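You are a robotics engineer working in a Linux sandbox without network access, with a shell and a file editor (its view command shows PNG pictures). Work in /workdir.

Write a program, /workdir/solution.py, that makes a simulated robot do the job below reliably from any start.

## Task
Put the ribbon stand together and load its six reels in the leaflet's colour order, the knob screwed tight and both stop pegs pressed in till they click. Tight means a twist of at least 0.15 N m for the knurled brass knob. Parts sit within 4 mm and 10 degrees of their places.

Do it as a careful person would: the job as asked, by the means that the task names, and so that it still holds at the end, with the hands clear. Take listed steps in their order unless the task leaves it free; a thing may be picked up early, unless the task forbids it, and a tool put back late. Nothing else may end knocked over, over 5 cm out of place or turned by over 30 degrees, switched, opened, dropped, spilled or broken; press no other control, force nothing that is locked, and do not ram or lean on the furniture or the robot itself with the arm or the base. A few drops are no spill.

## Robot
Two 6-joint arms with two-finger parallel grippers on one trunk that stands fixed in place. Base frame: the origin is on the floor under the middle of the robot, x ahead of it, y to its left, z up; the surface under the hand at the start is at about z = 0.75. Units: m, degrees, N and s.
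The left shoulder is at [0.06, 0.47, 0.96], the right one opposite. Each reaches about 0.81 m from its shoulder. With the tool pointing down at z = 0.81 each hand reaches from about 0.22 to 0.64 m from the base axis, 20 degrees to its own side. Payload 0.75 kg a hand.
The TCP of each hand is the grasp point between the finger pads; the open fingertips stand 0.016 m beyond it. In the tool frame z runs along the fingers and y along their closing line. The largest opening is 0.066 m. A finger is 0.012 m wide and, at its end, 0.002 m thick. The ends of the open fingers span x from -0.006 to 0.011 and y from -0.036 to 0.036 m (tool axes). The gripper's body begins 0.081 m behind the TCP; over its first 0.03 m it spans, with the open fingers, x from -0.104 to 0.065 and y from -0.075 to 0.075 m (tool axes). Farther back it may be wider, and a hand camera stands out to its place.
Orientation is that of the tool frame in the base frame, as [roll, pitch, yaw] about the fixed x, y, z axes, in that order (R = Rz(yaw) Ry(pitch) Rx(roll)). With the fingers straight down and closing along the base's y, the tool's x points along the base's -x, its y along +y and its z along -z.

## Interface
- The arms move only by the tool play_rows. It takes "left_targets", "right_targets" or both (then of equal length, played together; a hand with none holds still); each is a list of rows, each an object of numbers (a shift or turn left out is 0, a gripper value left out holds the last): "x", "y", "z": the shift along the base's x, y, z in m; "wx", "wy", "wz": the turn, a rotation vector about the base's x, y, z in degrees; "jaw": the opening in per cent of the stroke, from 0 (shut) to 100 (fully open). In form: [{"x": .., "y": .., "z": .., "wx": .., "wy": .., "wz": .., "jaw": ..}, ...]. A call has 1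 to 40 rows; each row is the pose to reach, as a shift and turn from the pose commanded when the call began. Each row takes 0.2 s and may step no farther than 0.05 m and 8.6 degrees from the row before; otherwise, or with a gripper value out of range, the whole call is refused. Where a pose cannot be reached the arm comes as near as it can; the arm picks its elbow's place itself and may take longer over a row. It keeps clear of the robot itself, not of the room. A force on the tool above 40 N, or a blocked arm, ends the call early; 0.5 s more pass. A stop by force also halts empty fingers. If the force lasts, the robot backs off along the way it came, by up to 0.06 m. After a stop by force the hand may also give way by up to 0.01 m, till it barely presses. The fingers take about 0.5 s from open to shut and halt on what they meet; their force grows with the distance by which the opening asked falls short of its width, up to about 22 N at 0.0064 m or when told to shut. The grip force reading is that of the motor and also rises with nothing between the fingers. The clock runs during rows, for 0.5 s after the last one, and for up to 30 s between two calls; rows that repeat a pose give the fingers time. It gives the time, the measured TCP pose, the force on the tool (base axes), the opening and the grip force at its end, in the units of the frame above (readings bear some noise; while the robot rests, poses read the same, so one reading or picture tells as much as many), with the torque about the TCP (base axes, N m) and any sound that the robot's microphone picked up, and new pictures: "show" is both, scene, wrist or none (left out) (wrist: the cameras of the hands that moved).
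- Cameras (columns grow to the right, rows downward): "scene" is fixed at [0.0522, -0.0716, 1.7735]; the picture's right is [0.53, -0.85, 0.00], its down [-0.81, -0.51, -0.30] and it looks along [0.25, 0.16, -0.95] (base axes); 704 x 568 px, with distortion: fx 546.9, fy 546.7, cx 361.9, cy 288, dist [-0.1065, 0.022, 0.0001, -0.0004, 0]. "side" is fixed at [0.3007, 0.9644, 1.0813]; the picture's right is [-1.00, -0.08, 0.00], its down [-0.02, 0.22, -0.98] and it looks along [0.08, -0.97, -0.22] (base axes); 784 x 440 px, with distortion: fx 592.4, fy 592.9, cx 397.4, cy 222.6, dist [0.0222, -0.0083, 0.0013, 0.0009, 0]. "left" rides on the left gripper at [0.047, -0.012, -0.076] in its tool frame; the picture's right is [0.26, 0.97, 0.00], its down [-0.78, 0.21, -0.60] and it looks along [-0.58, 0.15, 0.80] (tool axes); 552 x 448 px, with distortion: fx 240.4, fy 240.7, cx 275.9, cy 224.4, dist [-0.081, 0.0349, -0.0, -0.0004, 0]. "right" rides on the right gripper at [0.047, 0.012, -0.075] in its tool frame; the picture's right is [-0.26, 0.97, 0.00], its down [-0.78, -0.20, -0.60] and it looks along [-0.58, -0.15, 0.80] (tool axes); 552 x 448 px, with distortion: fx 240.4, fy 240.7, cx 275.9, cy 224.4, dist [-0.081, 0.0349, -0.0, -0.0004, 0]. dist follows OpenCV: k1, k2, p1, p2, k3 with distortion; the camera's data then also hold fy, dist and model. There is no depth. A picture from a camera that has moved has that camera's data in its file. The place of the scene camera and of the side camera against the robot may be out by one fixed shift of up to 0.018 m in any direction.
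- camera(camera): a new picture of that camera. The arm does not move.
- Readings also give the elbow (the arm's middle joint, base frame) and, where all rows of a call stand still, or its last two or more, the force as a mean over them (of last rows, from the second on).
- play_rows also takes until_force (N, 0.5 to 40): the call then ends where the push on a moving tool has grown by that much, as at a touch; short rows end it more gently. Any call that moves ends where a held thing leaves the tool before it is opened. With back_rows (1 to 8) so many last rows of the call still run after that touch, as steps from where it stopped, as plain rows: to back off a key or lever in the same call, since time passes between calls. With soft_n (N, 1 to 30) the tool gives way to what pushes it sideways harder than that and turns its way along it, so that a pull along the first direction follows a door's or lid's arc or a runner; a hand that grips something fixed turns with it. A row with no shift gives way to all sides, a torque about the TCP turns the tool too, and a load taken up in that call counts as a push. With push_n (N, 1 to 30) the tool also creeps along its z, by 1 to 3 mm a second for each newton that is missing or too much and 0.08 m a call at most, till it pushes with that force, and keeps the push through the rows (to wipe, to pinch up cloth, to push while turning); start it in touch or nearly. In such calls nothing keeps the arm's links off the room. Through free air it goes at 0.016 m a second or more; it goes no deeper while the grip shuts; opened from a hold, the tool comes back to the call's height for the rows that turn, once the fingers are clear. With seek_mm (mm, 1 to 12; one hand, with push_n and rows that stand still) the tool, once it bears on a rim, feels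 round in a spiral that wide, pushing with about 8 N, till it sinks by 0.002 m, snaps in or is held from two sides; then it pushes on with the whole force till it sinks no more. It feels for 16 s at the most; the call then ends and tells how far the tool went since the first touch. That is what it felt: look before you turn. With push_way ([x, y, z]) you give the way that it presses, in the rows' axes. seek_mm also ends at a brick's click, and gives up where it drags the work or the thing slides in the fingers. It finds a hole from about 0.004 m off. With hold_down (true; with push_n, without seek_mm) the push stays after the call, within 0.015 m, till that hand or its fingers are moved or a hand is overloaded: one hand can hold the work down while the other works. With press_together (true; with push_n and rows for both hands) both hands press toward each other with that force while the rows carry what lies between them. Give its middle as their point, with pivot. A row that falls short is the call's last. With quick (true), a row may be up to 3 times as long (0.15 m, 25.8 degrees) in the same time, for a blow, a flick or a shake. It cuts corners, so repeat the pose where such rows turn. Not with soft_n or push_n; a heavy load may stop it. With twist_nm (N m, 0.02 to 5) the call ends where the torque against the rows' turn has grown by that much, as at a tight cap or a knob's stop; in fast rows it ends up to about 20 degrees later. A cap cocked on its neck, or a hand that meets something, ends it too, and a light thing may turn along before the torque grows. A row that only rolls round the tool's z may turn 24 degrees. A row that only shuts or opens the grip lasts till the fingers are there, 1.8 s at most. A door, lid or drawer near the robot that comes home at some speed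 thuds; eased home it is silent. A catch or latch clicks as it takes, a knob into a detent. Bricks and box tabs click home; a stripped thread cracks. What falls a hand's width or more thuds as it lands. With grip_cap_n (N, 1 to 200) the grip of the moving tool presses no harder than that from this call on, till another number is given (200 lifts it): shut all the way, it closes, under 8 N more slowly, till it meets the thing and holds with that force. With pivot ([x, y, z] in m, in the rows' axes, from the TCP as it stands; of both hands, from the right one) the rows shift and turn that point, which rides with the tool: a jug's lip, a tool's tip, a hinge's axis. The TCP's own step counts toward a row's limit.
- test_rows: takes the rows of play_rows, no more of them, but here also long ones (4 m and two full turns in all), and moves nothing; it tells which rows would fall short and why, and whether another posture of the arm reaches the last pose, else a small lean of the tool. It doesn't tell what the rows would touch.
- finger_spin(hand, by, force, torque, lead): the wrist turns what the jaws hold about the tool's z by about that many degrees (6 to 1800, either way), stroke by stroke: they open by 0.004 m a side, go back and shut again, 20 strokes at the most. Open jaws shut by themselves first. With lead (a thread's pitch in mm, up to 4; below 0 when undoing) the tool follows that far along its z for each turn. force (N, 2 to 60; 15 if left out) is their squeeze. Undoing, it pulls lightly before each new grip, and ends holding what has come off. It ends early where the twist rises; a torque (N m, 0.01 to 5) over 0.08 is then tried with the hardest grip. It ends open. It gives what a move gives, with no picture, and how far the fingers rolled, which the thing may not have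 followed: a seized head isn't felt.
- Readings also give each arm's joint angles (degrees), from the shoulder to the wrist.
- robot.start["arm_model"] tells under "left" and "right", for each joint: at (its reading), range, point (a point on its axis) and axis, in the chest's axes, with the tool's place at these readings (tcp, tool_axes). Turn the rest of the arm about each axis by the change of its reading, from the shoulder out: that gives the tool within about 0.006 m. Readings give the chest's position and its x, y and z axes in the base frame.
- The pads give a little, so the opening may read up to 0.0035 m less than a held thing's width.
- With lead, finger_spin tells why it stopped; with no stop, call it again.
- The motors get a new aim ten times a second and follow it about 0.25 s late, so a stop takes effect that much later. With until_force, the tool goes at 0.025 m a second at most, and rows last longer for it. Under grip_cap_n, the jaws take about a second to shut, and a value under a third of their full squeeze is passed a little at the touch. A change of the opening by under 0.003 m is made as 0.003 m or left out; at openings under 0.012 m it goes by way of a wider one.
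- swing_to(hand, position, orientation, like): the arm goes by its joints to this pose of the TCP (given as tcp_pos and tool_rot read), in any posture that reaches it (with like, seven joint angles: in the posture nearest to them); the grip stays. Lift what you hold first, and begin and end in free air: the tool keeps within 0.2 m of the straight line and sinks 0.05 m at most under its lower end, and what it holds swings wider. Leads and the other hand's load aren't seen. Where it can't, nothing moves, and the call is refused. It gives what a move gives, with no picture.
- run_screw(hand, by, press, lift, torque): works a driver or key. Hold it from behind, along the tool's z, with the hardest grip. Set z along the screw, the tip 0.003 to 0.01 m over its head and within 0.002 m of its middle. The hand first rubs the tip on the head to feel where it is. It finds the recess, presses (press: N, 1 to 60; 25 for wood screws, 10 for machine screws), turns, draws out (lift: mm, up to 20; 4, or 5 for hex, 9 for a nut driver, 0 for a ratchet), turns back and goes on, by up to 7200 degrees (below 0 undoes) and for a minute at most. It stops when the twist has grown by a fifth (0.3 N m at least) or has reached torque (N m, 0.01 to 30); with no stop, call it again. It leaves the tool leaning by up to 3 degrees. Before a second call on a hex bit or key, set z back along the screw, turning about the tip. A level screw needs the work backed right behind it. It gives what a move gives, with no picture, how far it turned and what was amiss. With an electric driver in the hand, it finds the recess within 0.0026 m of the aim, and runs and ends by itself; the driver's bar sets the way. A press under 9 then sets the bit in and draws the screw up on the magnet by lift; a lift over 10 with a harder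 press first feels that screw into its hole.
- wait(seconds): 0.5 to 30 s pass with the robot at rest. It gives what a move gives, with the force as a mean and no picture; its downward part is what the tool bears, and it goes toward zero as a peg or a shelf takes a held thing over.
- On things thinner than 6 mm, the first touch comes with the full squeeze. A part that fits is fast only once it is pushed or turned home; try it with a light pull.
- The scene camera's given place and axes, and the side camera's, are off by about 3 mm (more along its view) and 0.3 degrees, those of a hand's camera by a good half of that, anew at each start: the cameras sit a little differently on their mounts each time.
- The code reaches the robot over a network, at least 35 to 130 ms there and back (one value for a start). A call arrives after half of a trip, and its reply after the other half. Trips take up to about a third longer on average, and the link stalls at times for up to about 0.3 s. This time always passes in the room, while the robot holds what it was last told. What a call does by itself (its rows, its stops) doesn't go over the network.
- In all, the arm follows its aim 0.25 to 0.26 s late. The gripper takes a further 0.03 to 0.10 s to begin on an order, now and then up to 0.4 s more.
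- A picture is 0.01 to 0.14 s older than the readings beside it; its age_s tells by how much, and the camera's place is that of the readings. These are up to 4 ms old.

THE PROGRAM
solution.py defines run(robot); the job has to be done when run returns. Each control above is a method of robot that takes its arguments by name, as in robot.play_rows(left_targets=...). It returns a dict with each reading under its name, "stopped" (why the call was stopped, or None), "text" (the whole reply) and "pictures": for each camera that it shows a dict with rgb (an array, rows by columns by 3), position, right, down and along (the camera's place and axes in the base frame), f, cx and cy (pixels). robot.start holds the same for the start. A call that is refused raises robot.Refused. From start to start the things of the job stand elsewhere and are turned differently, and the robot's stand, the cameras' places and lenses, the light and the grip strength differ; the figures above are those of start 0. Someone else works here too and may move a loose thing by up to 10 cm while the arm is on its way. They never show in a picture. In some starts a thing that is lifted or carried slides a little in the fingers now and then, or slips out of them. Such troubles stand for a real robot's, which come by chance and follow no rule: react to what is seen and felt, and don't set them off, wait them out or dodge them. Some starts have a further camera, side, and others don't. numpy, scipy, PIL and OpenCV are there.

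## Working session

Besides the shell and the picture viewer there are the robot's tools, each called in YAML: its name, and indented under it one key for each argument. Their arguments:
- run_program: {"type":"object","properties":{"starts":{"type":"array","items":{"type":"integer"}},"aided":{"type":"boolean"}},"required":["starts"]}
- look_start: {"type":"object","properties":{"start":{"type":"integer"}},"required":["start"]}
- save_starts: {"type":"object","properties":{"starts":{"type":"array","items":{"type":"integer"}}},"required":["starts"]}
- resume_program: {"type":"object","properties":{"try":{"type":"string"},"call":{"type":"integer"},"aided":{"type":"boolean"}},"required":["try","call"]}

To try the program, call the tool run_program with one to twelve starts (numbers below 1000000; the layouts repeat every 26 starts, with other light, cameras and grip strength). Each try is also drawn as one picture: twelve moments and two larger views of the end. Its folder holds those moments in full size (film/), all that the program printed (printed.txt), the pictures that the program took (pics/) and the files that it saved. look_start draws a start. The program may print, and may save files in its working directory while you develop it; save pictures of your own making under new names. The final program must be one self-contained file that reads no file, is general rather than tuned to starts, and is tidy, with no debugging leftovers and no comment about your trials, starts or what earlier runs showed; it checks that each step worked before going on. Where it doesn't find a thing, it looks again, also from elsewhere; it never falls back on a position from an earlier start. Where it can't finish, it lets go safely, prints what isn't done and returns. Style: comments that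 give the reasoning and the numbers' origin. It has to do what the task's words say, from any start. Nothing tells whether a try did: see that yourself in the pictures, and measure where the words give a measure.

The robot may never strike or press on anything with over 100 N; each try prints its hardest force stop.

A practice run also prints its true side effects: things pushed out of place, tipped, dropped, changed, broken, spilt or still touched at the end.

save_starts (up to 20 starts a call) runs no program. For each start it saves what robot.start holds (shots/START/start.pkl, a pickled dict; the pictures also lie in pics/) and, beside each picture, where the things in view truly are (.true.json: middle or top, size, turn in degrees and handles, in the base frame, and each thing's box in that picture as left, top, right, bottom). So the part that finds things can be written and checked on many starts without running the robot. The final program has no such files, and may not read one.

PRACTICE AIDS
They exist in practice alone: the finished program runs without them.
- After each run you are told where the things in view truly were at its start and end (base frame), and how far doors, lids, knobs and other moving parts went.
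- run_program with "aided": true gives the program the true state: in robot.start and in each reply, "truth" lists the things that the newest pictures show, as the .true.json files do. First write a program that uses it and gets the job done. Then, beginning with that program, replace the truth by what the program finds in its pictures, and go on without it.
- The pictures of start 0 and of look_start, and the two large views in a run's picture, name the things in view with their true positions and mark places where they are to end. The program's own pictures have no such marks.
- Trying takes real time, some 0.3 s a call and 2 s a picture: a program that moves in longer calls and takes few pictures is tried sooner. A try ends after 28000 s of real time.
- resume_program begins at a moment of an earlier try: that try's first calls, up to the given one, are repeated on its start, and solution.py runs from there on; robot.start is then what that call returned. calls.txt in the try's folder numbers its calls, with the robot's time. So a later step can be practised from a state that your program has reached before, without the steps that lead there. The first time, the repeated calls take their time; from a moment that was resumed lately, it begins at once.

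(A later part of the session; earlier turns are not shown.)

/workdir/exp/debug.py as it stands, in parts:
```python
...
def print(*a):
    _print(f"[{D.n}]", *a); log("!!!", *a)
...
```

View /workdir/v/a.png

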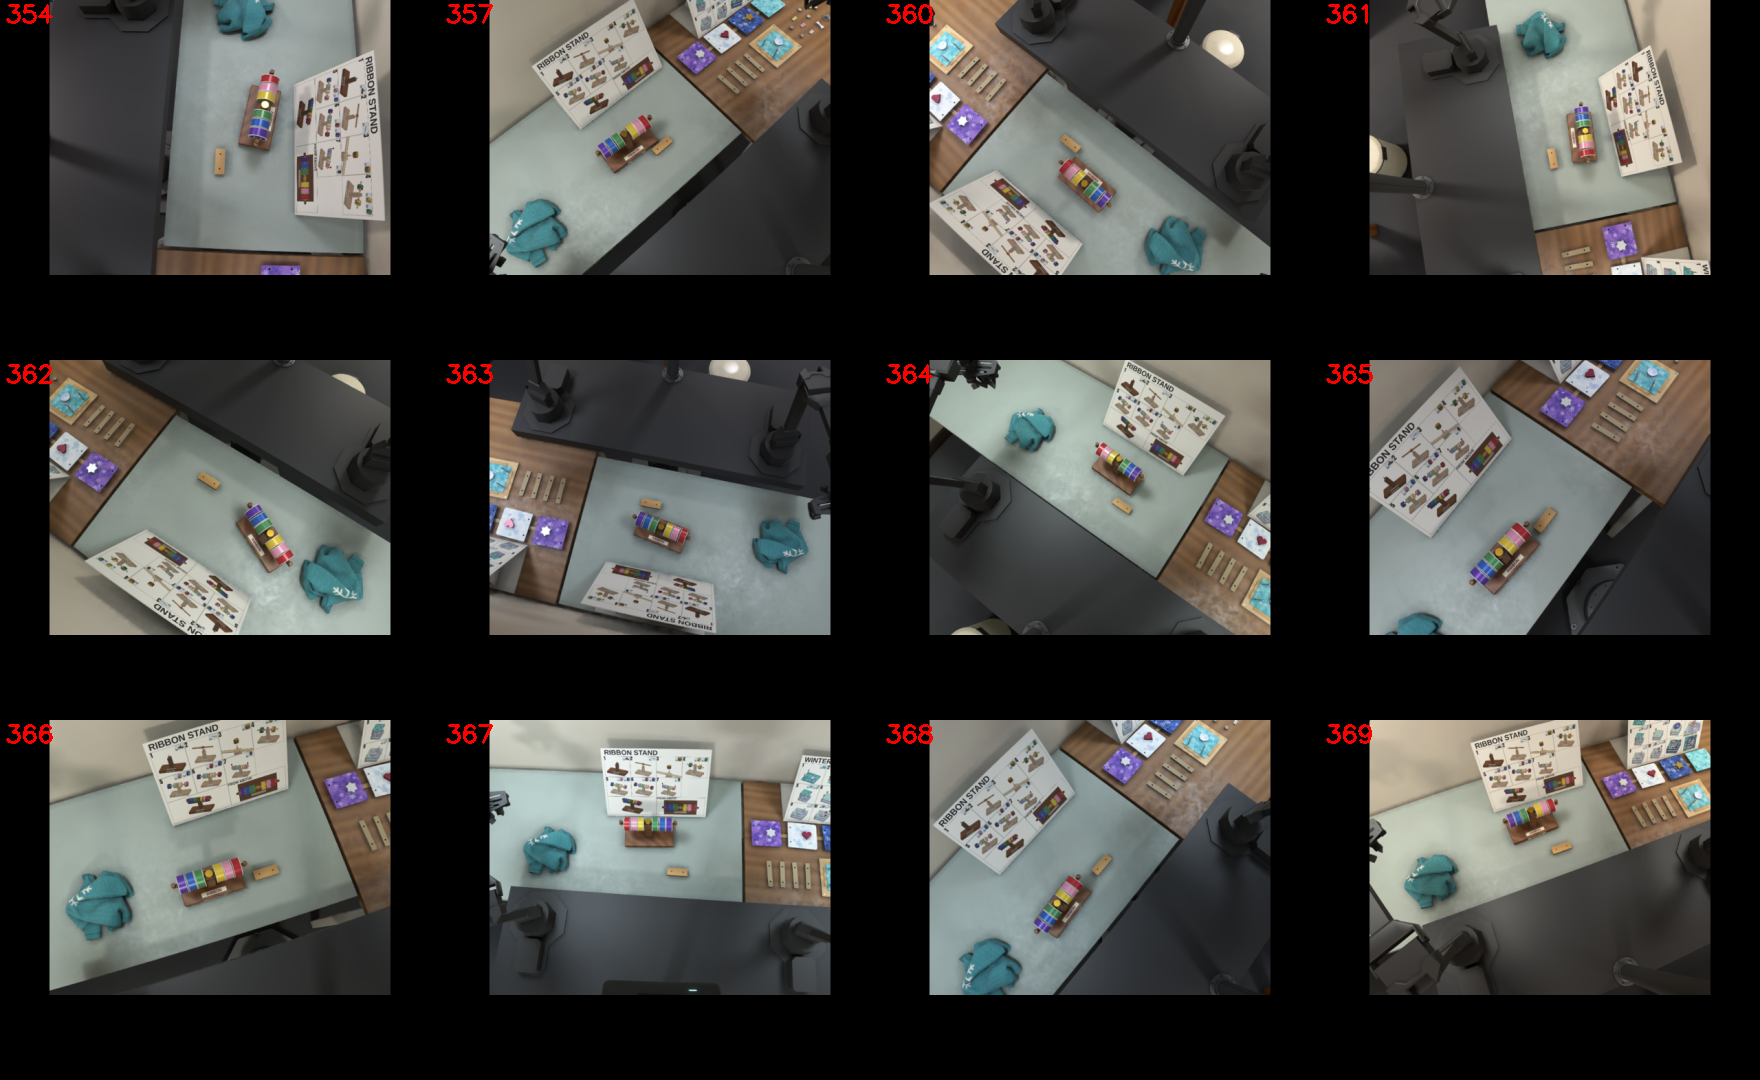

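View /workdir/runs/077_start361/film.png

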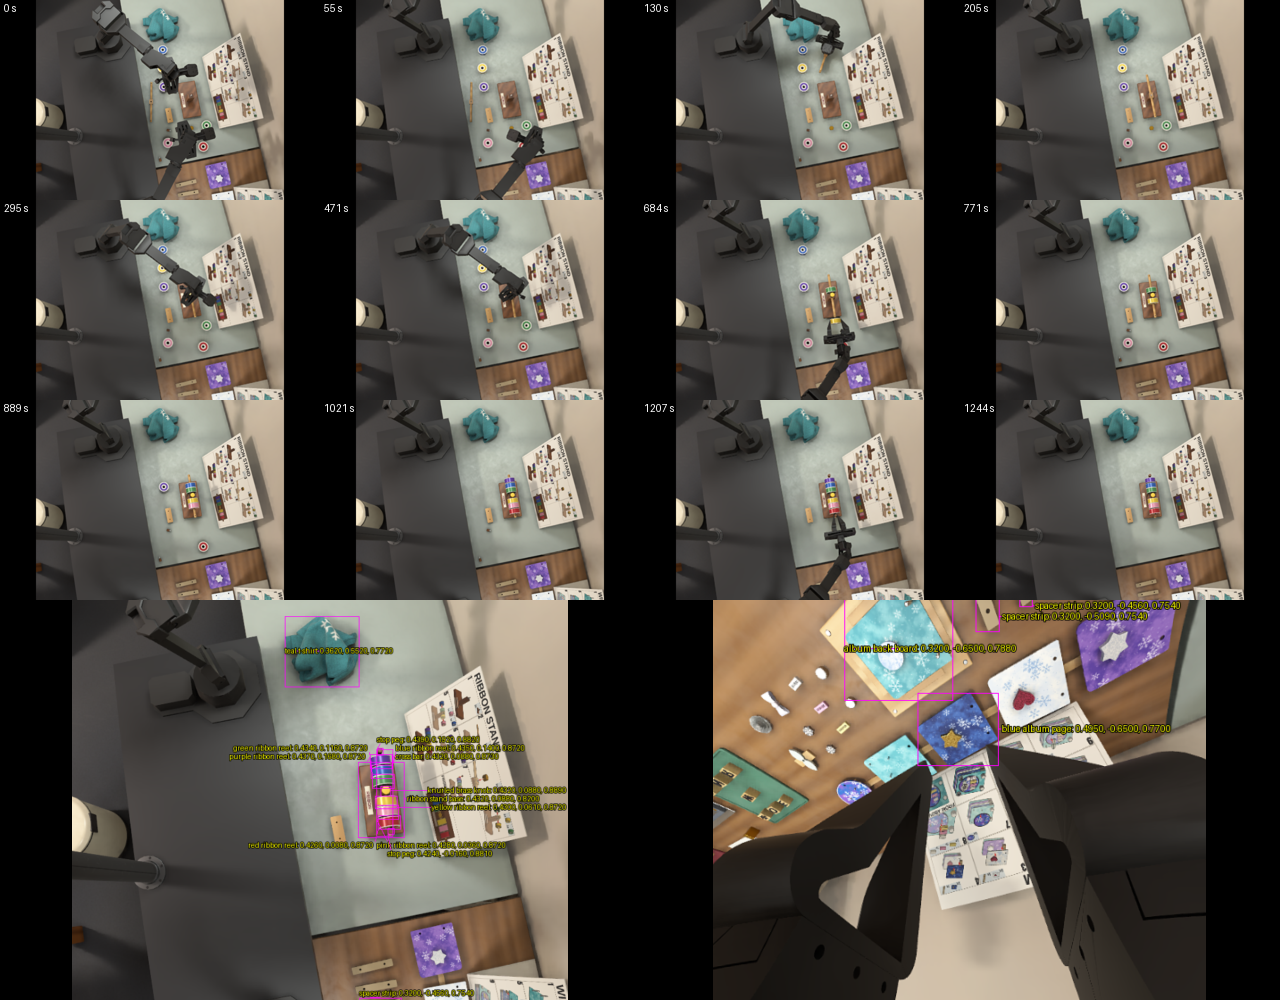

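run_program:
  starts: [370,371,372,373,374,375,376,377,378,379,380,381]

```text
start 370: the program ran to its end; ended at 1241 s after 831 calls; force stops 0; side effects: none; picture: runs/078_start370/film.png
truly, at the start (base frame, m): ribbon stand base middle [0.596, 0.06, 0.82], turned 106.0 degrees; cross bar middle [0.363, 0.124, 0.758], turned -100.0 degrees; purple ribbon reel middle [0.417, 0.308, 0.762], turned -41.0 degrees; blue ribbon reel middle [0.469, 0.174, 0.762], turned -100.0 degrees; green ribbon reel middle [0.415, -0.179, 0.762], turned -179.0 degrees; yellow ribbon reel middle [0.639, 0.355, 0.762], turned -37.0 degrees; pink ribbon reel middle [0.44, -0.069, 0.762], turned -87.0 degrees; red ribbon reel middle [0.559, -0.18, 0.762], turned -32.0 degrees; knurled brass knob middle [0.376, -0.095, 0.758], turned 159.0 degrees; stop peg middle [0.495, 0.086, 0.756], turned 87.0 degrees; stop peg middle [0.5, -0.089, 0.756], turned -11.0 degrees; peg block middle [0.45, 0.025, 0.758], turned -90.0 degrees; spacer strip middle [0.47, -0.35, 0.754], turned -88.0 degrees; spacer strip middle [0.47, -0.403, 0.754], turned -91.0 degrees
truly, at the end (base frame, m): ribbon stand base middle [0.36, 0.103, 0.82], turned 90.0 degrees; cross bar middle [0.36, 0.103, 0.873], turned -90.0 degrees; purple ribbon reel middle [0.36, 0.023, 0.872], turned -178.0 degrees; blue ribbon reel middle [0.36, 0.049, 0.872], turned -128.0 degrees; green ribbon reel middle [0.36, 0.075, 0.871], turned -180.0 degrees; yellow ribbon reel middle [0.359, 0.129, 0.872], turned 9.0 degrees; pink ribbon reel middle [0.359, 0.156, 0.872], turned 0.0 degrees; red ribbon reel middle [0.359, 0.182, 0.872], turned -180.0 degrees; knurled brass knob middle [0.36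, 0.103, 0.889], turned 58.0 degrees; stop peg middle [0.359, 0.208, 0.881], turned 81.0 degrees; stop peg middle [0.36, -0.001, 0.881], turned -78.0 degrees; teal t-shirt middle [0.513, 0.552, 0.772], its own corners (two of the hem, then the upper outer ends) [[0.461, 0.545, 0.755], [0.48, 0.553, 0.752], [0.55, 0.495, 0.751], [0.428, 0.63, 0.751]], the middle of its top edge [0.56, 0.596, 0.752], 23% lying open; album back board middle [0.47, -0.65, 0.788], turned -90.0 degrees; spacer strip middle [0.47, -0.509, 0.754], turned -92.0 degrees; spacer strip middle [0.47, -0.456, 0.754], turned -89.0 degrees; spacer strip middle [0.47, -0.403, 0.754], turned -91.0 degrees
Done: the stand is together, loaded and pegged.

start 371: the program ran to its end; ended at 1182 s after 765 calls; force stops 0; side effects: none; picture: runs/078_start371/film.png
truly, at the start (base frame, m): ribbon stand base middle [0.474, 0.039, 0.82], turned -70.0 degrees; cross bar middle [0.299, 0.047, 0.758], turned 95.0 degrees; purple ribbon reel middle [0.416, 0.213, 0.762], turned -171.0 degrees; blue ribbon reel middle [0.497, 0.212, 0.762], turned -17.0 degrees; green ribbon reel middle [0.327, -0.241, 0.762], turned -96.0 degrees; yellow ribbon reel middle [0.281, 0.287, 0.762], turned -21.0 degrees; pink ribbon reel middle [0.504, -0.165, 0.762], turned 94.0 degrees; red ribbon reel middle [0.518, -0.262, 0.762], turned 41.0 degrees; knurled brass knob middle [0.405, -0.197, 0.758], turned 39.0 degrees; stop peg middle [0.261, -0.155, 0.756], turned -142.0 degrees; stop peg middle [0.242, 0.023, 0.756], turned 30.0 degrees; peg block middle [0.35, -0.075, 0.758], turned -90.0 degrees; ribbon stand leaflet middle [0.681, -0.079, 0.883], turned -87.0 degrees; teal t-shirt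 middle [0.412, 0.452, 0.772], its own corners (two of the hem, then the upper outer ends) [[0.361, 0.445, 0.755], [0.38, 0.454, 0.752], [0.45, 0.395, 0.751], [0.328, 0.53, 0.751]], the middle of its top edge [0.46, 0.497, 0.752], 23% lying open
truly, at the end (base frame, m): ribbon stand base middle [0.408, 0.051, 0.82], turned -75.0 degrees; cross bar middle [0.407, 0.051, 0.873], turned 104.0 degrees; purple ribbon reel middle [0.387, 0.129, 0.872], turned 14.0 degrees; blue ribbon reel middle [0.394, 0.104, 0.872], turned -166.0 degrees; green ribbon reel middle [0.4, 0.079, 0.872], turned 14.0 degrees; yellow ribbon reel middle [0.414, 0.025, 0.872], turned -166.0 degrees; pink ribbon reel middle [0.421, -0.002, 0.872], turned 14.0 degrees; red ribbon reel middle [0.427, -0.026, 0.872], turned 14.0 degrees; knurled brass knob middle [0.408, 0.051, 0.889], turned 169.0 degrees; stop peg middle [0.433, -0.049, 0.881], turned -79.0 degrees; stop peg middle [0.382, 0.152, 0.881], turned 97.0 degrees; spacer strip middle [0.37, -0.556, 0.754], turned -89.0 degrees; spacer strip middle [0.37, -0.609, 0.754], turned -92.0 degrees; spacer strip middle [0.37, -0.503, 0.754], turned -91.0 degrees; teal t-shirt middle [0.412, 0.452, 0.772], its own corners (two of the hem, then the upper outer ends) [[0.361, 0.445, 0.755], [0.38, 0.454, 0.752], [0.45, 0.395, 0.751], [0.328, 0.53, 0.751]], the middle of its top edge [0.46, 0.497, 0.752], 23% lying open; spacer strip middle [0.37, -0.45, 0.754], turned -88.0 degrees
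knob: the knob is not where it was
Done: the stand is together, loaded and pegged.

start 372: the program ran to its end; ended at 1056 s after 733 calls; force stops 0; side effects: none; picture: runs/078_start372/film.png
truly, at the start (base frame, m): ribbon stand base middle [0.444, 0.084, 0.82], turned -91.0 degrees; cross bar middle [0.227, 0.115, 0.758], turned 76.0 degrees; purple ribbon reel middle [0.333, 0.281, 0.762], turned -75.0 degrees; blue ribbon reel middle [0.4, 0.386, 0.762], turned 177.0 degrees; green ribbon reel middle [0.445, -0.083, 0.762], turned 47.0 degrees; yellow ribbon reel middle [0.46, 0.262, 0.762], turned 150.0 degrees; pink ribbon reel middle [0.233, -0.082, 0.762], turned 92.0 degrees; red ribbon reel middle [0.332, -0.139, 0.762], turned -53.0 degrees; knurled brass knob middle [0.32, 0.103, 0.758], turned -50.0 degrees; stop peg middle [0.44, -0.153, 0.756], turned 44.0 degrees; stop peg middle [0.353, 0.039, 0.756], turned 163.0 degrees; peg block middle [0.3, 0.025, 0.758], turned -90.0 degrees; spacer strip middle [0.32, -0.35, 0.754], turned -88.0 degrees; purple album page middle [0.495, -0.34, 0.77], turned -89.0 degrees; spacer strip middle [0.32, -0.403, 0.754], turned -91.0 degrees; ribbon stand leaflet middle [0.638, 0.102, 0.883], turned -89.0 degrees
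truly, at the end (base frame, m): ribbon stand base middle [0.446, 0.084, 0.82], turned -92.0 degrees; cross bar middle [0.445, 0.083, 0.873], turned 88.0 degrees; purple ribbon reel middle [0.448, 0.164, 0.871], turned -2.0 degrees; blue ribbon reel middle [0.447, 0.137, 0.871], turned 178.0 degrees; green ribbon reel middle [0.446, 0.11, 0.871], turned 178.0 degrees; yellow ribbon reel middle [0.444, 0.055, 0.872], turned -2.0 degrees; pink ribbon reel middle [0.443, 0.03, 0.872], turned 178.0 degrees; red ribbon reel middle [0.442, 0.003, 0.872], turned 1.0 degrees; knurled brass knob middle [0.446, 0.084, 0.889], turned -48.0 degrees; stop peg middle [0.441, -0.021, 0.881], turned -98.0 degrees; stop peg middle [0.449, 0.187, 0.881], turned 92.0 degrees; teal t-shirt middle [0.363, 0.552, 0.772], its own corners (two of the hem, then the upper outer ends) [[0.311, 0.545, 0.755], [0.33, 0.553, 0.752], [0.4, 0.495, 0.751], [0.278, 0.63, 0.751]], the middle of its top edge [0.41, 0.596, 0.752], 23% lying open; album back board middle [0.32, -0.65, 0.788], turned -90.0 degrees; spacer strip middle [0.32, -0.509, 0.754], turned -92.0 degrees; spacer strip middle [0.32, -0.456, 0.754], turned -89.0 degrees; blue album page middle [0.495, -0.65, 0.77], turned -89.0 degrees
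Done: the stand is together, loaded and pegged.

start 373: the program ran to its end; ended at 1073 s after 704 calls; force stops 0; side effects: none; picture: runs/078_start373/film.png
truly, at the start (base frame, m): ribbon stand base middle [0.461, 0.004, 0.82], turned -85.0 degrees; cross bar middle [0.271, -0.101, 0.758], turned -89.0 degrees; purple ribbon reel middle [0.329, 0.106, 0.762], turned 148.0 degrees; blue ribbon reel middle [0.412, 0.236, 0.762], turned -84.0 degrees; green ribbon reel middle [0.274, -0.282, 0.762], turned -97.0 degrees; yellow ribbon reel middle [0.51, 0.238, 0.762], turned 104.0 degrees; pink ribbon reel middle [0.37, -0.215, 0.762], turned -41.0 degrees; red ribbon reel middle [0.516, -0.189, 0.762], turned 62.0 degrees; knurled brass knob middle [0.556, -0.109, 0.758], turned 171.0 degrees; stop peg middle [0.315, -0.074, 0.756], turned 128.0 degrees; stop peg middle [0.309, -0.03, 0.756], turned 82.0 degrees; purple album page middle [0.545, -0.44, 0.77], turned -89.0 degrees; spacer strip middle [0.37, -0.45, 0.754], turned -88.0 degrees; spacer strip middle [0.37, -0.503, 0.754], turned -91.0 degrees; peg block middle [0.35, -0.075, 0.758], turned -90.0 degrees; spacer strip middle [0.37, -0.556, 0.754], turned -89.0 degrees
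truly, at the end (base frame, m): ribbon stand base middle [0.441, 0.073, 0.82], turned -96.0 degrees; cross bar middle [0.441, 0.074, 0.873], turned -97.0 degrees; purple ribbon reel middle [0.451, 0.156, 0.872], turned 173.0 degrees; blue ribbon reel middle [0.448, 0.127, 0.872], turned 173.0 degrees; green ribbon reel middle [0.444, 0.102, 0.872], turned 4.0 degrees; yellow ribbon reel middle [0.437, 0.045, 0.871], turned 173.0 degrees; pink ribbon reel middle [0.434, 0.02, 0.871], turned 42.0 degrees; red ribbon reel middle [0.431, -0.006, 0.871], turned -7.0 degrees; knurled brass knob middle [0.441, 0.073, 0.889], turned -165.0 degrees; stop peg middle [0.428, -0.029, 0.881], turned -87.0 degrees; stop peg middle [0.454, 0.177, 0.881], turned 79.0 degrees; spacer strip middle [0.37, -0.556, 0.754], turned -89.0 degrees; spacer strip middle [0.37, -0.609, 0.754], turned -92.0 degrees; teal t-shirt middle [0.412, 0.452, 0.772], its own corners (two of the hem, then the upper outer ends) [[0.361, 0.445, 0.755], [0.38, 0.453, 0.752], [0.45, 0.395, 0.751], [0.328, 0.53, 0.751]], the middle of its top edge [0.46, 0.496, 0.752], 23% lying open; spacer strip middle [0.37, -0.503, 0.754], turned -91.0 degrees; spacer strip middle [0.37, -0.45, 0.754], turned -88.0 degrees
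Done: the stand is together, loaded and pegged.

start 374: the program ran to its end; ended at 1146 s after 784 calls; force stops 0; side effects: none; picture: runs/078_start374/film.png
truly, at the start (base frame, m): ribbon stand base middle [0.528, 0.184, 0.82], turned 87.0 degrees; cross bar middle [0.337, 0.23, 0.758], turned 101.0 degrees; purple ribbon reel middle [0.322, -0.028, 0.762], turned 37.0 degrees; blue ribbon reel middle [0.38, 0.398, 0.762], turned 94.0 degrees; green ribbon reel middle [0.425, -0.126, 0.762], turned 7.0 degrees; yellow ribbon reel middle [0.571, 0.37, 0.762], turned 21.0 degrees; pink ribbon reel middle [0.451, -0.027, 0.762], turned -98.0 degrees; red ribbon reel middle [0.581, -0.087, 0.762], turned -28.0 degrees; knurled brass knob middle [0.53, 0.036, 0.758], turned 27.0 degrees; stop peg middle [0.34, -0.109, 0.756], turned 165.0 degrees; stop peg middle [0.609, -0.181, 0.756], turned 7.0 degrees; peg block middle [0.4, 0.075, 0.758], turned -90.0 degrees; spacer strip middle [0.42, -0.3, 0.754], turned -88.0 degrees; spacer strip middle [0.42, -0.353, 0.754], turned -91.0 degrees; ribbon stand leaflet middle [0.744, 0.109, 0.883], turned -92.0 degrees
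truly, at the end (base frame, m): ribbon stand base middle [0.486, 0.169, 0.82], turned 87.0 degrees; cross bar middle [0.486, 0.169, 0.873], turned 87.0 degrees; purple ribbon reel middle [0.482, 0.088, 0.871], turned -3.0 degrees; blue ribbon reel middle [0.483, 0.114, 0.872], turned -5.0 degrees; green ribbon reel middle [0.484, 0.14, 0.872], turned 177.0 degrees; yellow ribbon reel middle [0.488, 0.198, 0.872], turned 177.0 degrees; pink ribbon reel middle [0.489, 0.223, 0.871], turned -3.0 degrees; red ribbon reel middle [0.49, 0.248, 0.871], turned -3.0 degrees; knurled brass knob middle [0.486, 0.169, 0.889], turned -96.0 degrees; stop peg middle [0.48, 0.065, 0.881], turned -97.0 degrees; stop peg middle [0.492, 0.272, 0.881], turned 96.0 degrees; teal t-shirt middle [0.463, 0.602, 0.772], its own corners (two of the hem, then the upper outer ends) [[0.411, 0.595, 0.755], [0.43, 0.603, 0.752], [0.5, 0.545, 0.751], [0.378, 0.68, 0.751]], the middle of its top edge [0.51, 0.646, 0.752], 23% lying open; album back board middle [0.42, -0.6, 0.788], turned -90.0 degrees; spacer strip middle [0.42, -0.459, 0.754], turned -92.0 degrees; spacer strip middle [0.42, -0.406, 0.754], turned -89.0 degrees; blue album page middle [0.595, -0.6, 0.77], turned -89.0 degrees
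pink reel: the pink reel does not go onto the bar
Done: the stand is together, loaded and pegged.

start 375: the program ran to its end; ended at 1175 s after 798 calls; force stops 0; side effects: none; picture: runs/078_start375/film.png
truly, at the start (base frame, m): ribbon stand base middle [0.497, -0.004, 0.82], turned 89.0 degrees; cross bar middle [0.255, -0.046, 0.758], turned -98.0 degrees; purple ribbon reel middle [0.457, 0.194, 0.762], turned -140.0 degrees; blue ribbon reel middle [0.259, 0.192, 0.762], turned -96.0 degrees; green ribbon reel middle [0.363, -0.283, 0.762], turned 136.0 degrees; yellow ribbon reel middle [0.339, 0.024, 0.762], turned 115.0 degrees; pink ribbon reel middle [0.494, -0.255, 0.762], turned -27.0 degrees; red ribbon reel middle [0.447, -0.162, 0.762], turned 33.0 degrees; knurled brass knob middle [0.362, 0.166, 0.758], turned 8.0 degrees; stop peg middle [0.345, 0.105, 0.756], turned -173.0 degrees; stop peg middle [0.28, -0.265, 0.756], turned 86.0 degrees; peg block middle [0.35, -0.075, 0.758], turned -90.0 degrees; spacer strip middle [0.37, -0.45, 0.754], turned -88.0 degrees; purple album page middle [0.545, -0.44, 0.77], turned -89.0 degrees; spacer strip middle [0.37, -0.503, 0.754], turned -91.0 degrees; ribbon stand leaflet middle [0.694, -0.033, 0.883], turned -87.0 degrees
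truly, at the end (base frame, m): ribbon stand base middle [0.462, 0.129, 0.82], turned 85.0 degrees; cross bar middle [0.461, 0.128, 0.873], turned -96.0 degrees; purple ribbon reel middle [0.453, 0.049, 0.872], turned -6.0 degrees; blue ribbon reel middle [0.456, 0.075, 0.872], turned -6.0 degrees; green ribbon reel middle [0.458, 0.1, 0.872], turned 174.0 degrees; yellow ribbon reel middle [0.464, 0.156, 0.872], turned 174.0 degrees; pink ribbon reel middle [0.466, 0.182, 0.872], turned 174.0 degrees; red ribbon reel middle [0.469, 0.208, 0.872], turned -5.0 degrees; knurled brass knob middle [0.462, 0.129, 0.889], turned -8.0 degrees; stop peg middle [0.471, 0.232, 0.881], turned 88.0 degrees; stop peg middle [0.451, 0.025, 0.881], turned -101.0 degrees; spacer strip middle [0.37, -0.556, 0.754], turned -89.0 degrees; spacer strip middle [0.37, -0.609, 0.754], turned -92.0 degrees; spacer strip middle [0.37, -0.503, 0.754], turned -91.0 degrees; teal t-shirt middle [0.412, 0.452, 0.772], its own corners (two of the hem, then the upper outer ends) [[0.361, 0.445, 0.755], [0.38, 0.454, 0.752], [0.45, 0.395, 0.751], [0.328, 0.53, 0.751]], the middle of its top edge [0.46, 0.497, 0.752], 23% lying open; spacer strip middle [0.37, -0.45, 0.754], turned -88.0 degrees
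blue reel: the blue reel is not where it was
Done: the stand is together, loaded and pegged.

start 376: the program ran to its end; ended at 1353 s after 917 calls; force stops 0; side effects: none; picture: runs/078_start376/film.png
truly, at the start (base frame, m): ribbon stand base middle [0.544, -0.016, 0.82], turned 114.0 degrees; cross bar middle [0.297, 0.112, 0.758], turned -82.0 degrees; purple ribbon reel middle [0.501, 0.265, 0.762], turned 163.0 degrees; blue ribbon reel middle [0.524, 0.174, 0.762], turned 57.0 degrees; green ribbon reel middle [0.393, -0.139, 0.762], turned -179.0 degrees; yellow ribbon reel middle [0.347, 0.345, 0.762], turned 52.0 degrees; pink ribbon reel middle [0.397, 0.176, 0.762], turned 35.0 degrees; red ribbon reel middle [0.592, -0.229, 0.762], turned 165.0 degrees; knurled brass knob middle [0.299, -0.239, 0.758], turned -109.0 degrees; stop peg middle [0.516, -0.172, 0.756], turned 66.0 degrees; stop peg middle [0.46, -0.212, 0.756], turned 72.0 degrees; peg block middle [0.4, -0.025, 0.758], turned -90.0 degrees; spacer strip middle [0.42, -0.4, 0.754], turned -88.0 degrees; spacer strip middle [0.42, -0.453, 0.754], turned -91.0 degrees; purple album page middle [0.595, -0.39, 0.77], turned -89.0 degrees; spacer strip middle [0.42, -0.506, 0.754], turned -89.0 degrees
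truly, at the end (base frame, m): ribbon stand base middle [0.39, 0.162, 0.82], turned 97.0 degrees; cross bar middle [0.389, 0.162, 0.873], turned -83.0 degrees; purple ribbon reel middle [0.399, 0.083, 0.872], turned 7.0 degrees; blue ribbon reel middle [0.396, 0.108, 0.872], turned 7.0 degrees; green ribbon reel middle [0.393, 0.134, 0.872], turned 7.0 degrees; yellow ribbon reel middle [0.386, 0.19, 0.872], turned -173.0 degrees; pink ribbon reel middle [0.383, 0.214, 0.872], turned -173.0 degrees; red ribbon reel middle [0.379, 0.241, 0.872], turned 7.0 degrees; knurled brass knob middle [0.39, 0.162, 0.889], turned -68.0 degrees; stop peg middle [0.376, 0.265, 0.881], turned 87.0 degrees; stop peg middle [0.402, 0.059, 0.881], turned -76.0 degrees; teal t-shirt middle [0.463, 0.502, 0.772], its own corners (two of the hem, then the upper outer ends) [[0.411, 0.495, 0.755], [0.43, 0.503, 0.752], [0.5, 0.445, 0.751], [0.378, 0.58, 0.751]], the middle of its top edge [0.51, 0.546, 0.752], 23% lying open; spacer strip middle [0.42, -0.559, 0.754], turned -92.0 degrees; spacer strip middle [0.42, -0.506, 0.754], turned -89.0 degrees; album back board middle [0.42, -0.7, 0.788], turned -90.0 degrees; spacer strip middle [0.42, -0.453, 0.754], turned -91.0 degrees
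red reel: the red reel is not where it was
second stop peg: the stop peg does not click
second stop peg: the stop peg does not click
Done: the stand is together, loaded and pegged.

start 377: the program ran to its end; ended at 1229 s after 870 calls; force stops 1, the hardest at 40 N; side effects: none; picture: runs/078_start377/film.png
truly, at the start (base frame, m): ribbon stand base middle [0.449, 0.119, 0.82], turned -98.0 degrees; cross bar middle [0.271, 0.085, 0.758], turned 108.0 degrees; purple ribbon reel middle [0.303, 0.29, 0.762], turned 132.0 degrees; blue ribbon reel middle [0.521, 0.436, 0.762], turned -2.0 degrees; green ribbon reel middle [0.476, -0.083, 0.762], turned 178.0 degrees; yellow ribbon reel middle [0.528, 0.304, 0.762], turned -8.0 degrees; pink ribbon reel middle [0.287, -0.154, 0.762], turned 77.0 degrees; red ribbon reel middle [0.388, -0.176, 0.762], turned -8.0 degrees; knurled brass knob middle [0.417, -0.076, 0.758], turned 102.0 degrees; stop peg middle [0.277, 0.36, 0.756], turned -144.0 degrees; stop peg middle [0.555, 0.066, 0.756], turned -70.0 degrees; peg block middle [0.35, 0.025, 0.758], turned -90.0 degrees; spacer strip middle [0.37, -0.35, 0.754], turned -88.0 degrees; spacer strip middle [0.37, -0.403, 0.754], turned -91.0 degrees; purple album page middle [0.545, -0.34, 0.77], turned -89.0 degrees; ribbon stand leaflet middle [0.692, 0.093, 0.883], turned -90.0 degrees
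truly, at the end (base frame, m): ribbon stand base middle [0.455, 0.116, 0.82], turned -102.0 degrees; cross bar middle [0.455, 0.115, 0.873], turned 78.0 degrees; purple ribbon reel middle [0.471, 0.193, 0.871], turned 168.0 degrees; blue ribbon reel middle [0.466, 0.168, 0.871], turned -12.0 degrees; green ribbon reel middle [0.461, 0.143, 0.871], turned 172.0 degrees; yellow ribbon reel middle [0.449, 0.088, 0.872], turned 168.0 degrees; pink ribbon reel middle [0.443, 0.063, 0.872], turned 168.0 degrees; red ribbon reel middle [0.438, 0.038, 0.872], turned 175.0 degrees; knurled brass knob middle [0.455, 0.116, 0.889], turned 138.0 degrees; stop peg middle [0.476, 0.217, 0.881], turned 69.0 degrees; stop peg middle [0.433, 0.014, 0.881], turned -91.0 degrees; teal t-shirt middle [0.413, 0.552, 0.772], its own corners (two of the hem, then the upper outer ends) [[0.361, 0.545, 0.755], [0.38, 0.553, 0.752], [0.45, 0.495, 0.751], [0.328, 0.63, 0.751]], the middle of its top edge [0.46, 0.596, 0.752], 23% lying open; album back board middle [0.37, -0.65, 0.788], turned -90.0 degrees; spacer strip middle [0.37, -0.509, 0.754], turned -92.0 degrees; spacer strip middle [0.37, -0.456, 0.754], turned -89.0 degrees; spacer strip middle [0.37, -0.403, 0.754], turned -91.0 degrees
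yellow reel: the yellow reel is not where it was
first stop peg: the stop peg does not meet the stand
Done: the stand is together, loaded and pegged.

start 378: the program ran to its end; ended at 1086 s after 745 calls; force stops 0; side effects: none; picture: runs/078_start378/film.png
truly, at the start (base frame, m): ribbon stand base middle [0.413, 0.027, 0.82], turned -88.0 degrees; cross bar middle [0.23, 0.034, 0.758], turned -104.0 degrees; purple ribbon reel middle [0.305, 0.282, 0.762], turned 25.0 degrees; blue ribbon reel middle [0.445, 0.208, 0.762], turned -152.0 degrees; green ribbon reel middle [0.23, -0.153, 0.762], turned -104.0 degrees; yellow ribbon reel middle [0.466, 0.378, 0.762], turned 157.0 degrees; pink ribbon reel middle [0.367, -0.175, 0.762], turned -165.0 degrees; red ribbon reel middle [0.347, -0.263, 0.762], turned -92.0 degrees; knurled brass knob middle [0.253, 0.41, 0.758], turned 137.0 degrees; stop peg middle [0.293, -0.182, 0.756], turned 142.0 degrees; stop peg middle [0.436, -0.111, 0.756], turned -9.0 degrees; peg block middle [0.3, -0.025, 0.758], turned -90.0 degrees; ribbon stand leaflet middle [0.616, -0.042, 0.883], turned -96.0 degrees; spacer strip middle [0.32, -0.4, 0.754], turned -88.0 degrees; teal t-shirt middle [0.362, 0.502, 0.772], its own corners (two of the hem, then the upper outer ends) [[0.311, 0.495, 0.755], [0.33, 0.504, 0.752], [0.4, 0.445, 0.751], [0.278, 0.58, 0.751]], the middle of its top edge [0.41, 0.547, 0.752], 23% lying open; purple album page middle [0.495, -0.39, 0.77], turned -89.0 degrees
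truly, at the end (base frame, m): ribbon stand base middle [0.407, 0.056, 0.82], turned -94.0 degrees; cross bar middle [0.406, 0.056, 0.873], turned -95.0 degrees; purple ribbon reel middle [0.413, 0.135, 0.872], turned -5.0 degrees; blue ribbon reel middle [0.411, 0.11, 0.872], turned -5.0 degrees; green ribbon reel middle [0.408, 0.083, 0.872], turned 175.0 degrees; yellow ribbon reel middle [0.404, 0.028, 0.872], turned 175.0 degrees; pink ribbon reel middle [0.402, 0.001, 0.872], turned -5.0 degrees; red ribbon reel middle [0.4, -0.025, 0.872], turned 175.0 degrees; knurled brass knob middle [0.407, 0.056, 0.889], turned 46.0 degrees; stop peg middle [0.415, 0.159, 0.881], turned 87.0 degrees; stop peg middle [0.398, -0.048, 0.881], turned -82.0 degrees; teal t-shirt middle [0.362, 0.502, 0.772], its own corners (two of the hem, then the upper outer ends) [[0.311, 0.495, 0.755], [0.33, 0.504, 0.752], [0.4, 0.445, 0.751], [0.278, 0.58, 0.751]], the middle of its top edge [0.41, 0.547, 0.752], 23% lying open; spacer strip middle [0.32, -0.559, 0.754], turned -92.0 degrees; spacer strip middle [0.32, -0.506, 0.754], turned -89.0 degrees; white album page middle [0.495, -0.545, 0.77], turned -92.0 degrees; album back board middle [0.32, -0.7, 0.788], turned -90.0 degrees
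Done: the stand is together, loaded and pegged.

start 379: the program ran to its end; ended at 1181 s after 853 calls; force stops 0; side effects: none; picture: runs/078_start379/film.png
truly, at the start (base frame, m): ribbon stand base middle [0.448, -0.02, 0.82], turned -98.0 degrees; cross bar middle [0.277, -0.025, 0.758], turned -102.0 degrees; purple ribbon reel middle [0.482, 0.296, 0.762], turned -141.0 degrees; blue ribbon reel middle [0.321, 0.267, 0.762], turned -92.0 degrees; green ribbon reel middle [0.352, -0.223, 0.762], turned -11.0 degrees; yellow ribbon reel middle [0.448, 0.204, 0.762], turned -129.0 degrees; pink ribbon reel middle [0.27, -0.213, 0.762], turned 167.0 degrees; red ribbon reel middle [0.517, -0.236, 0.762], turned -119.0 degrees; knurled brass knob middle [0.452, 0.121, 0.758], turned -161.0 degrees; stop peg middle [0.38, 0.132, 0.756], turned 66.0 degrees; stop peg middle [0.476, -0.159, 0.756], turned 162.0 degrees; peg block middle [0.35, -0.075, 0.758], turned -90.0 degrees; spacer strip middle [0.37, -0.45, 0.754], turned -88.0 degrees; purple album page middle [0.545, -0.44, 0.77], turned -89.0 degrees; spacer strip middle [0.37, -0.503, 0.754], turned -91.0 degrees; ribbon stand leaflet middle [0.697, -0.007, 0.883], turned -91.0 degrees
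truly, at the end (base frame, m): ribbon stand base middle [0.443, -0.075, 0.82], turned -98.0 degrees; cross bar middle [0.443, -0.076, 0.873], turned -98.0 degrees; purple ribbon reel middle [0.454, 0.004, 0.872], turned -8.0 degrees; blue ribbon reel middle [0.451, -0.022, 0.872], turned -8.0 degrees; green ribbon reel middle [0.447, -0.048, 0.872], turned 172.0 degrees; yellow ribbon reel middle [0.439, -0.104, 0.872], turned -8.0 degrees; pink ribbon reel middle [0.435, -0.129, 0.872], turned -8.0 degrees; red ribbon reel middle [0.431, -0.154, 0.872], turned 172.0 degrees; knurled brass knob middle [0.443, -0.075, 0.889], turned 151.0 degrees; stop peg middle [0.458, 0.027, 0.881], turned 75.0 degrees; stop peg middle [0.428, -0.179, 0.881], turned -91.0 degrees; spacer strip middle [0.37, -0.556, 0.754], turned -89.0 degrees; spacer strip middle [0.37, -0.609, 0.754], turned -92.0 degrees; spacer strip middle [0.37, -0.503, 0.754], turned -91.0 degrees; teal t-shirt middle [0.412, 0.452, 0.772], its own corners (two of the hem, then the upper outer ends) [[0.361, 0.445, 0.755], [0.38, 0.453, 0.752], [0.45, 0.395, 0.751], [0.328, 0.53, 0.751]], the middle of its top edge [0.46, 0.496, 0.752], 23% lying open; spacer strip middle [0.37, -0.45, 0.754], turned -88.0 degrees
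red reel: the red reel is not where it was
Done: the stand is together, loaded and pegged.

start 380: the program ran to its end; ended at 1111 s after 727 calls; force stops 0; side effects: none; picture: runs/078_start380/film.png
truly, at the start (base frame, m): ribbon stand base middle [0.499, 0.046, 0.82], turned 82.0 degrees; cross bar middle [0.241, 0.062, 0.758], turned -89.0 degrees; purple ribbon reel middle [0.359, 0.211, 0.762], turned -70.0 degrees; blue ribbon reel middle [0.352, 0.357, 0.762], turned -152.0 degrees; green ribbon reel middle [0.316, -0.215, 0.762], turned 20.0 degrees; yellow ribbon reel middle [0.502, 0.266, 0.762], turned 101.0 degrees; pink ribbon reel middle [0.513, -0.116, 0.762], turned 57.0 degrees; red ribbon reel middle [0.4, -0.126, 0.762], turned -69.0 degrees; knurled brass knob middle [0.421, 0.191, 0.758], turned -176.0 degrees; stop peg middle [0.383, 0.111, 0.756], turned -60.0 degrees; stop peg middle [0.337, 0.099, 0.756], turned -166.0 degrees; peg block middle [0.35, -0.025, 0.758], turned -90.0 degrees; ribbon stand leaflet middle [0.68, 0.033, 0.883], turned -90.0 degrees; spacer strip middle [0.37, -0.4, 0.754], turned -88.0 degrees; purple album page middle [0.545, -0.39, 0.77], turned -89.0 degrees
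truly, at the end (base frame, m): ribbon stand base middle [0.487, 0.116, 0.82], turned 85.0 degrees; cross bar middle [0.487, 0.116, 0.873], turned -95.0 degrees; purple ribbon reel middle [0.48, 0.036, 0.872], turned 175.0 degrees; blue ribbon reel middle [0.482, 0.062, 0.872], turned -5.0 degrees; green ribbon reel middle [0.484, 0.088, 0.872], turned -5.0 degrees; yellow ribbon reel middle [0.489, 0.144, 0.872], turned -5.0 degrees; pink ribbon reel middle [0.491, 0.17, 0.872], turned 176.0 degrees; red ribbon reel middle [0.494, 0.196, 0.872], turned 175.0 degrees; knurled brass knob middle [0.487, 0.116, 0.889], turned -72.0 degrees; stop peg middle [0.496, 0.22, 0.881], turned 95.0 degrees; stop peg middle [0.477, 0.013, 0.881], turned -92.0 degrees; teal t-shirt middle [0.412, 0.502, 0.772], its own corners (two of the hem, then the upper outer ends) [[0.361, 0.495, 0.755], [0.38, 0.504, 0.752], [0.45, 0.445, 0.751], [0.328, 0.58, 0.751]], the middle of its top edge [0.46, 0.547, 0.752], 23% lying open; spacer strip middle [0.37, -0.559, 0.754], turned -92.0 degrees; spacer strip middle [0.37, -0.506, 0.754], turned -89.0 degrees; album back board middle [0.37, -0.7, 0.788], turned -90.0 degrees; spacer strip middle [0.37, -0.453, 0.754], turned -91.0 degrees
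cross bar: the knob lies on another face
Done: the stand is together, loaded and pegged.

start 381: the program ran to its end; ended at 1162 s after 780 calls; force stops 0; side effects: none; picture: runs/078_start381/film.png
truly, at the start (base frame, m): ribbon stand base middle [0.516, -0.002, 0.82], turned -99.0 degrees; cross bar middle [0.41, 0.001, 0.758], turned 89.0 degrees; purple ribbon reel middle [0.359, 0.269, 0.762], turned 13.0 degrees; blue ribbon reel middle [0.4, 0.17, 0.762], turned 17.0 degrees; green ribbon reel middle [0.364, -0.175, 0.762], turned 81.0 degrees; yellow ribbon reel middle [0.443, 0.308, 0.762], turned -90.0 degrees; pink ribbon reel middle [0.284, -0.057, 0.762], turned -178.0 degrees; red ribbon reel middle [0.542, -0.173, 0.762], turned 126.0 degrees; knurled brass knob middle [0.458, 0.241, 0.758], turned -162.0 degrees; stop peg middle [0.533, 0.261, 0.756], turned -72.0 degrees; stop peg middle [0.525, 0.141, 0.756], turned 119.0 degrees; peg block middle [0.35, 0.025, 0.758], turned -90.0 degrees; spacer strip middle [0.37, -0.35, 0.754], turned -88.0 degrees; spacer strip middle [0.37, -0.403, 0.754], turned -91.0 degrees; purple album page middle [0.545, -0.34, 0.77], turned -89.0 degrees; ribbon stand leaflet middle [0.699, 0.08, 0.883], turned -90.0 degrees
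truly, at the end (base frame, m): ribbon stand base middle [0.432, -0.09, 0.82], turned -101.0 degrees; cross bar middle [0.432, -0.09, 0.873], turned 79.0 degrees; purple ribbon reel middle [0.448, -0.011, 0.872], turned -11.0 degrees; blue ribbon reel middle [0.443, -0.037, 0.872], turned 167.0 degrees; green ribbon reel middle [0.438, -0.062, 0.872], turned -11.0 degrees; yellow ribbon reel middle [0.427, -0.117, 0.872], turned -11.0 degrees; pink ribbon reel middle [0.422, -0.143, 0.872], turned -11.0 degrees; red ribbon reel middle [0.417, -0.169, 0.872], turned -11.0 degrees; knurled brass knob middle [0.432, -0.09, 0.889], turned 119.0 degrees; stop peg middle [0.413, -0.192, 0.881], turned -99.0 degrees; stop peg middle [0.452, 0.013, 0.881], turned 75.0 degrees; teal t-shirt middle [0.413, 0.552, 0.772], its own corners (two of the hem, then the upper outer ends) [[0.361, 0.545, 0.755], [0.38, 0.553, 0.752], [0.45, 0.495, 0.751], [0.328, 0.63, 0.751]], the middle of its top edge [0.46, 0.596, 0.752], 23% lying open; album back board middle [0.37, -0.65, 0.788], turned -90.0 degrees; spacer strip middle [0.37, -0.509, 0.754], turned -92.0 degrees; spacer strip middle [0.37, -0.456, 0.754], turned -89.0 degrees; spacer strip middle [0.37, -0.403, 0.754], turned -91.0 degrees
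Done: the stand is together, loaded and pegged.
```

```bash
cd /workdir; cat > /tmp/chk.py <<'EOF'
import numpy as np
E = {370:((.36,.103,90),[(.36,.023),(.36,.049),(.36,.075),(.359,.129),(.359,.156),(.359,.182)]),
371:((.408,.051,-75),[(.387,.129),(.394,.104),(.4,.079),(.414,.025),(.421,-.002),(.427,-.026)]),
372:((.446,.084,-92),[(.448,.164),(.447,.137),(.446,.11),(.444,.055),(.443,.03),(.442,.003)]),
373:((.441,.073,-96),[(.451,.156),(.448,.127),(.444,.102),(.437,.045),(.434,.02),(.431,-.006)]),
374:((.486,.169,87),[(.482,.088),(.483,.114),(.484,.14),(.488,.198),(.489,.223),(.49,.248)]),
375:((.462,.129,85),[(.453,.049),(.456,.075),(.458,.1),(.464,.156),(.466,.182),(.469,.208)]),
376:((.39,.162,97),[(.399,.083),(.396,.108),(.393,.134),(.386,.19),(.383,.214),(.379,.241)]),
377:((.455,.116,-102),[(.471,.193),(.466,.168),(.461,.143),(.449,.088),(.443,.063),(.438,.038)]),
378:((.407,.056,-94),[(.413,.135),(.411,.11),(.408,.083),(.404,.028),(.402,.001),(.4,-.025)]),
379:((.443,-.075,-98),[(.454,.004),(.451,-.022),(.447,-.048),(.439,-.104),(.435,-.129),(.431,-.154)]),
380:((.487,.116,85),[(.48,.036),(.482,.062),(.484,.088),(.489,.144),(.491,.17),(.494,.196)]),
381:((.432,-.09,-101),[(.448,-.011),(.443,-.037),(.438,-.062),(.427,-.117),(.422,-.143),(.417,-.169)])}
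goal=np.array([-81,-54.5,-28,28,54.5,81])
for k,((x,y,a),R) in E.items():
    u=np.array([np.cos(np.radians(a)),np.sin(np.radians(a))]); print(k, np.round((np.array(R)-(x,y))@u*1000-goal,1))
EOF
python3 /tmp/chk.py; grep -v -E "^[0-9]+ [0-9.]+ s (play_rows|camera|swing_to)$" runs/078_start377/calls.txt | head; ls runs/078_start377/pics | grep png | tail -42 | tr '\n' ' '; echo; ls runs/078_start376/pics | grep png | tail -24 | tr '\n' ' '
python3 - <<'EOF'
import cv2, glob, numpy as np
ims=[]
for d in sorted(glob.glob('runs/078_start*')):
    f=sorted(glob.glob(d+'/film/11_*'))[-1]; im=cv2.imread(f)
    im=cv2.resize(im,(440,275),interpolation=cv2.INTER_AREA)[:,45:395].copy()
    cv2.putText(im,d[-3:],(5,22),0,0.8,(0,0,255),2); ims.append(im)
cv2.imwrite('v/a.png',np.vstack([np.hstack(ims[k:k+4]) for k in (0,4,8)]))
EOF
```

```text
370 [ 1.   0.5  0.  -2.  -1.5 -2. ]
371 [ 0.2 -0.3 -1.1 -1.3  0.1 -1.7]
372 [ 1.   1.5  2.   1.1 -0.4  0.1]
373 [-2.6  0.1 -1.2  0.3 -1.1 -1.4]
374 [-0.1 -0.6 -1.1  1.1 -0.4 -1.9]
375 [ 0.5  0.2 -1.2 -0.9 -1.4 -1.7]
376 [ 1.5  0.2 -0.2  0.3 -2.  -1.2]
377 [ 2.4  1.3  0.3  0.6 -0.2 -1.2]
378 [1.8 0.4 1.  0.1 0.7 0.3]
379 [ 1.2  0.9  0.7  1.3  0.1 -1.1]
380 [ 0.7  0.3 -0.2  0.1 -0.4 -0.7]
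381 [ 0.4  0.4 -0.6 -0.5 -0.6 -0.6]
599_left.png 614_left.png 620_left.png 622_left.png 624_left.png 627_scene.png 630_right.png 636_right.png 642_right.png 645_right.png 647_right.png 665_right.png 671_right.png 673_right.png 675_right.png 679_scene.png 682_left.png 686_left.png 697_left.png 700_left.png 706_left.png 724_scene.png 727_left.png 734_scene.png 736_left.png 742_left.png 748_left.png 751_left.png 757_left.png 786_scene.png 788_left.png 792_left.png 798_left.png 801_left.png 809_scene.png 812_right.png 816_right.png 822_right.png 826_right.png 830_right.png 918_scene.png 919_scene.png 
752_right.png 756_right.png 765_right.png 768_right.png 772_right.png 809_scene.png 811_right.png 815_right.png 824_right.png 826_right.png 834_scene.png 837_left.png 843_left.png 849_left.png 853_left.png 859_left.png 886_left.png 891_left.png 913_scene.png 915_left.png 938_scene.png 940_left.png 963_scene.png 964_scene.png 
```

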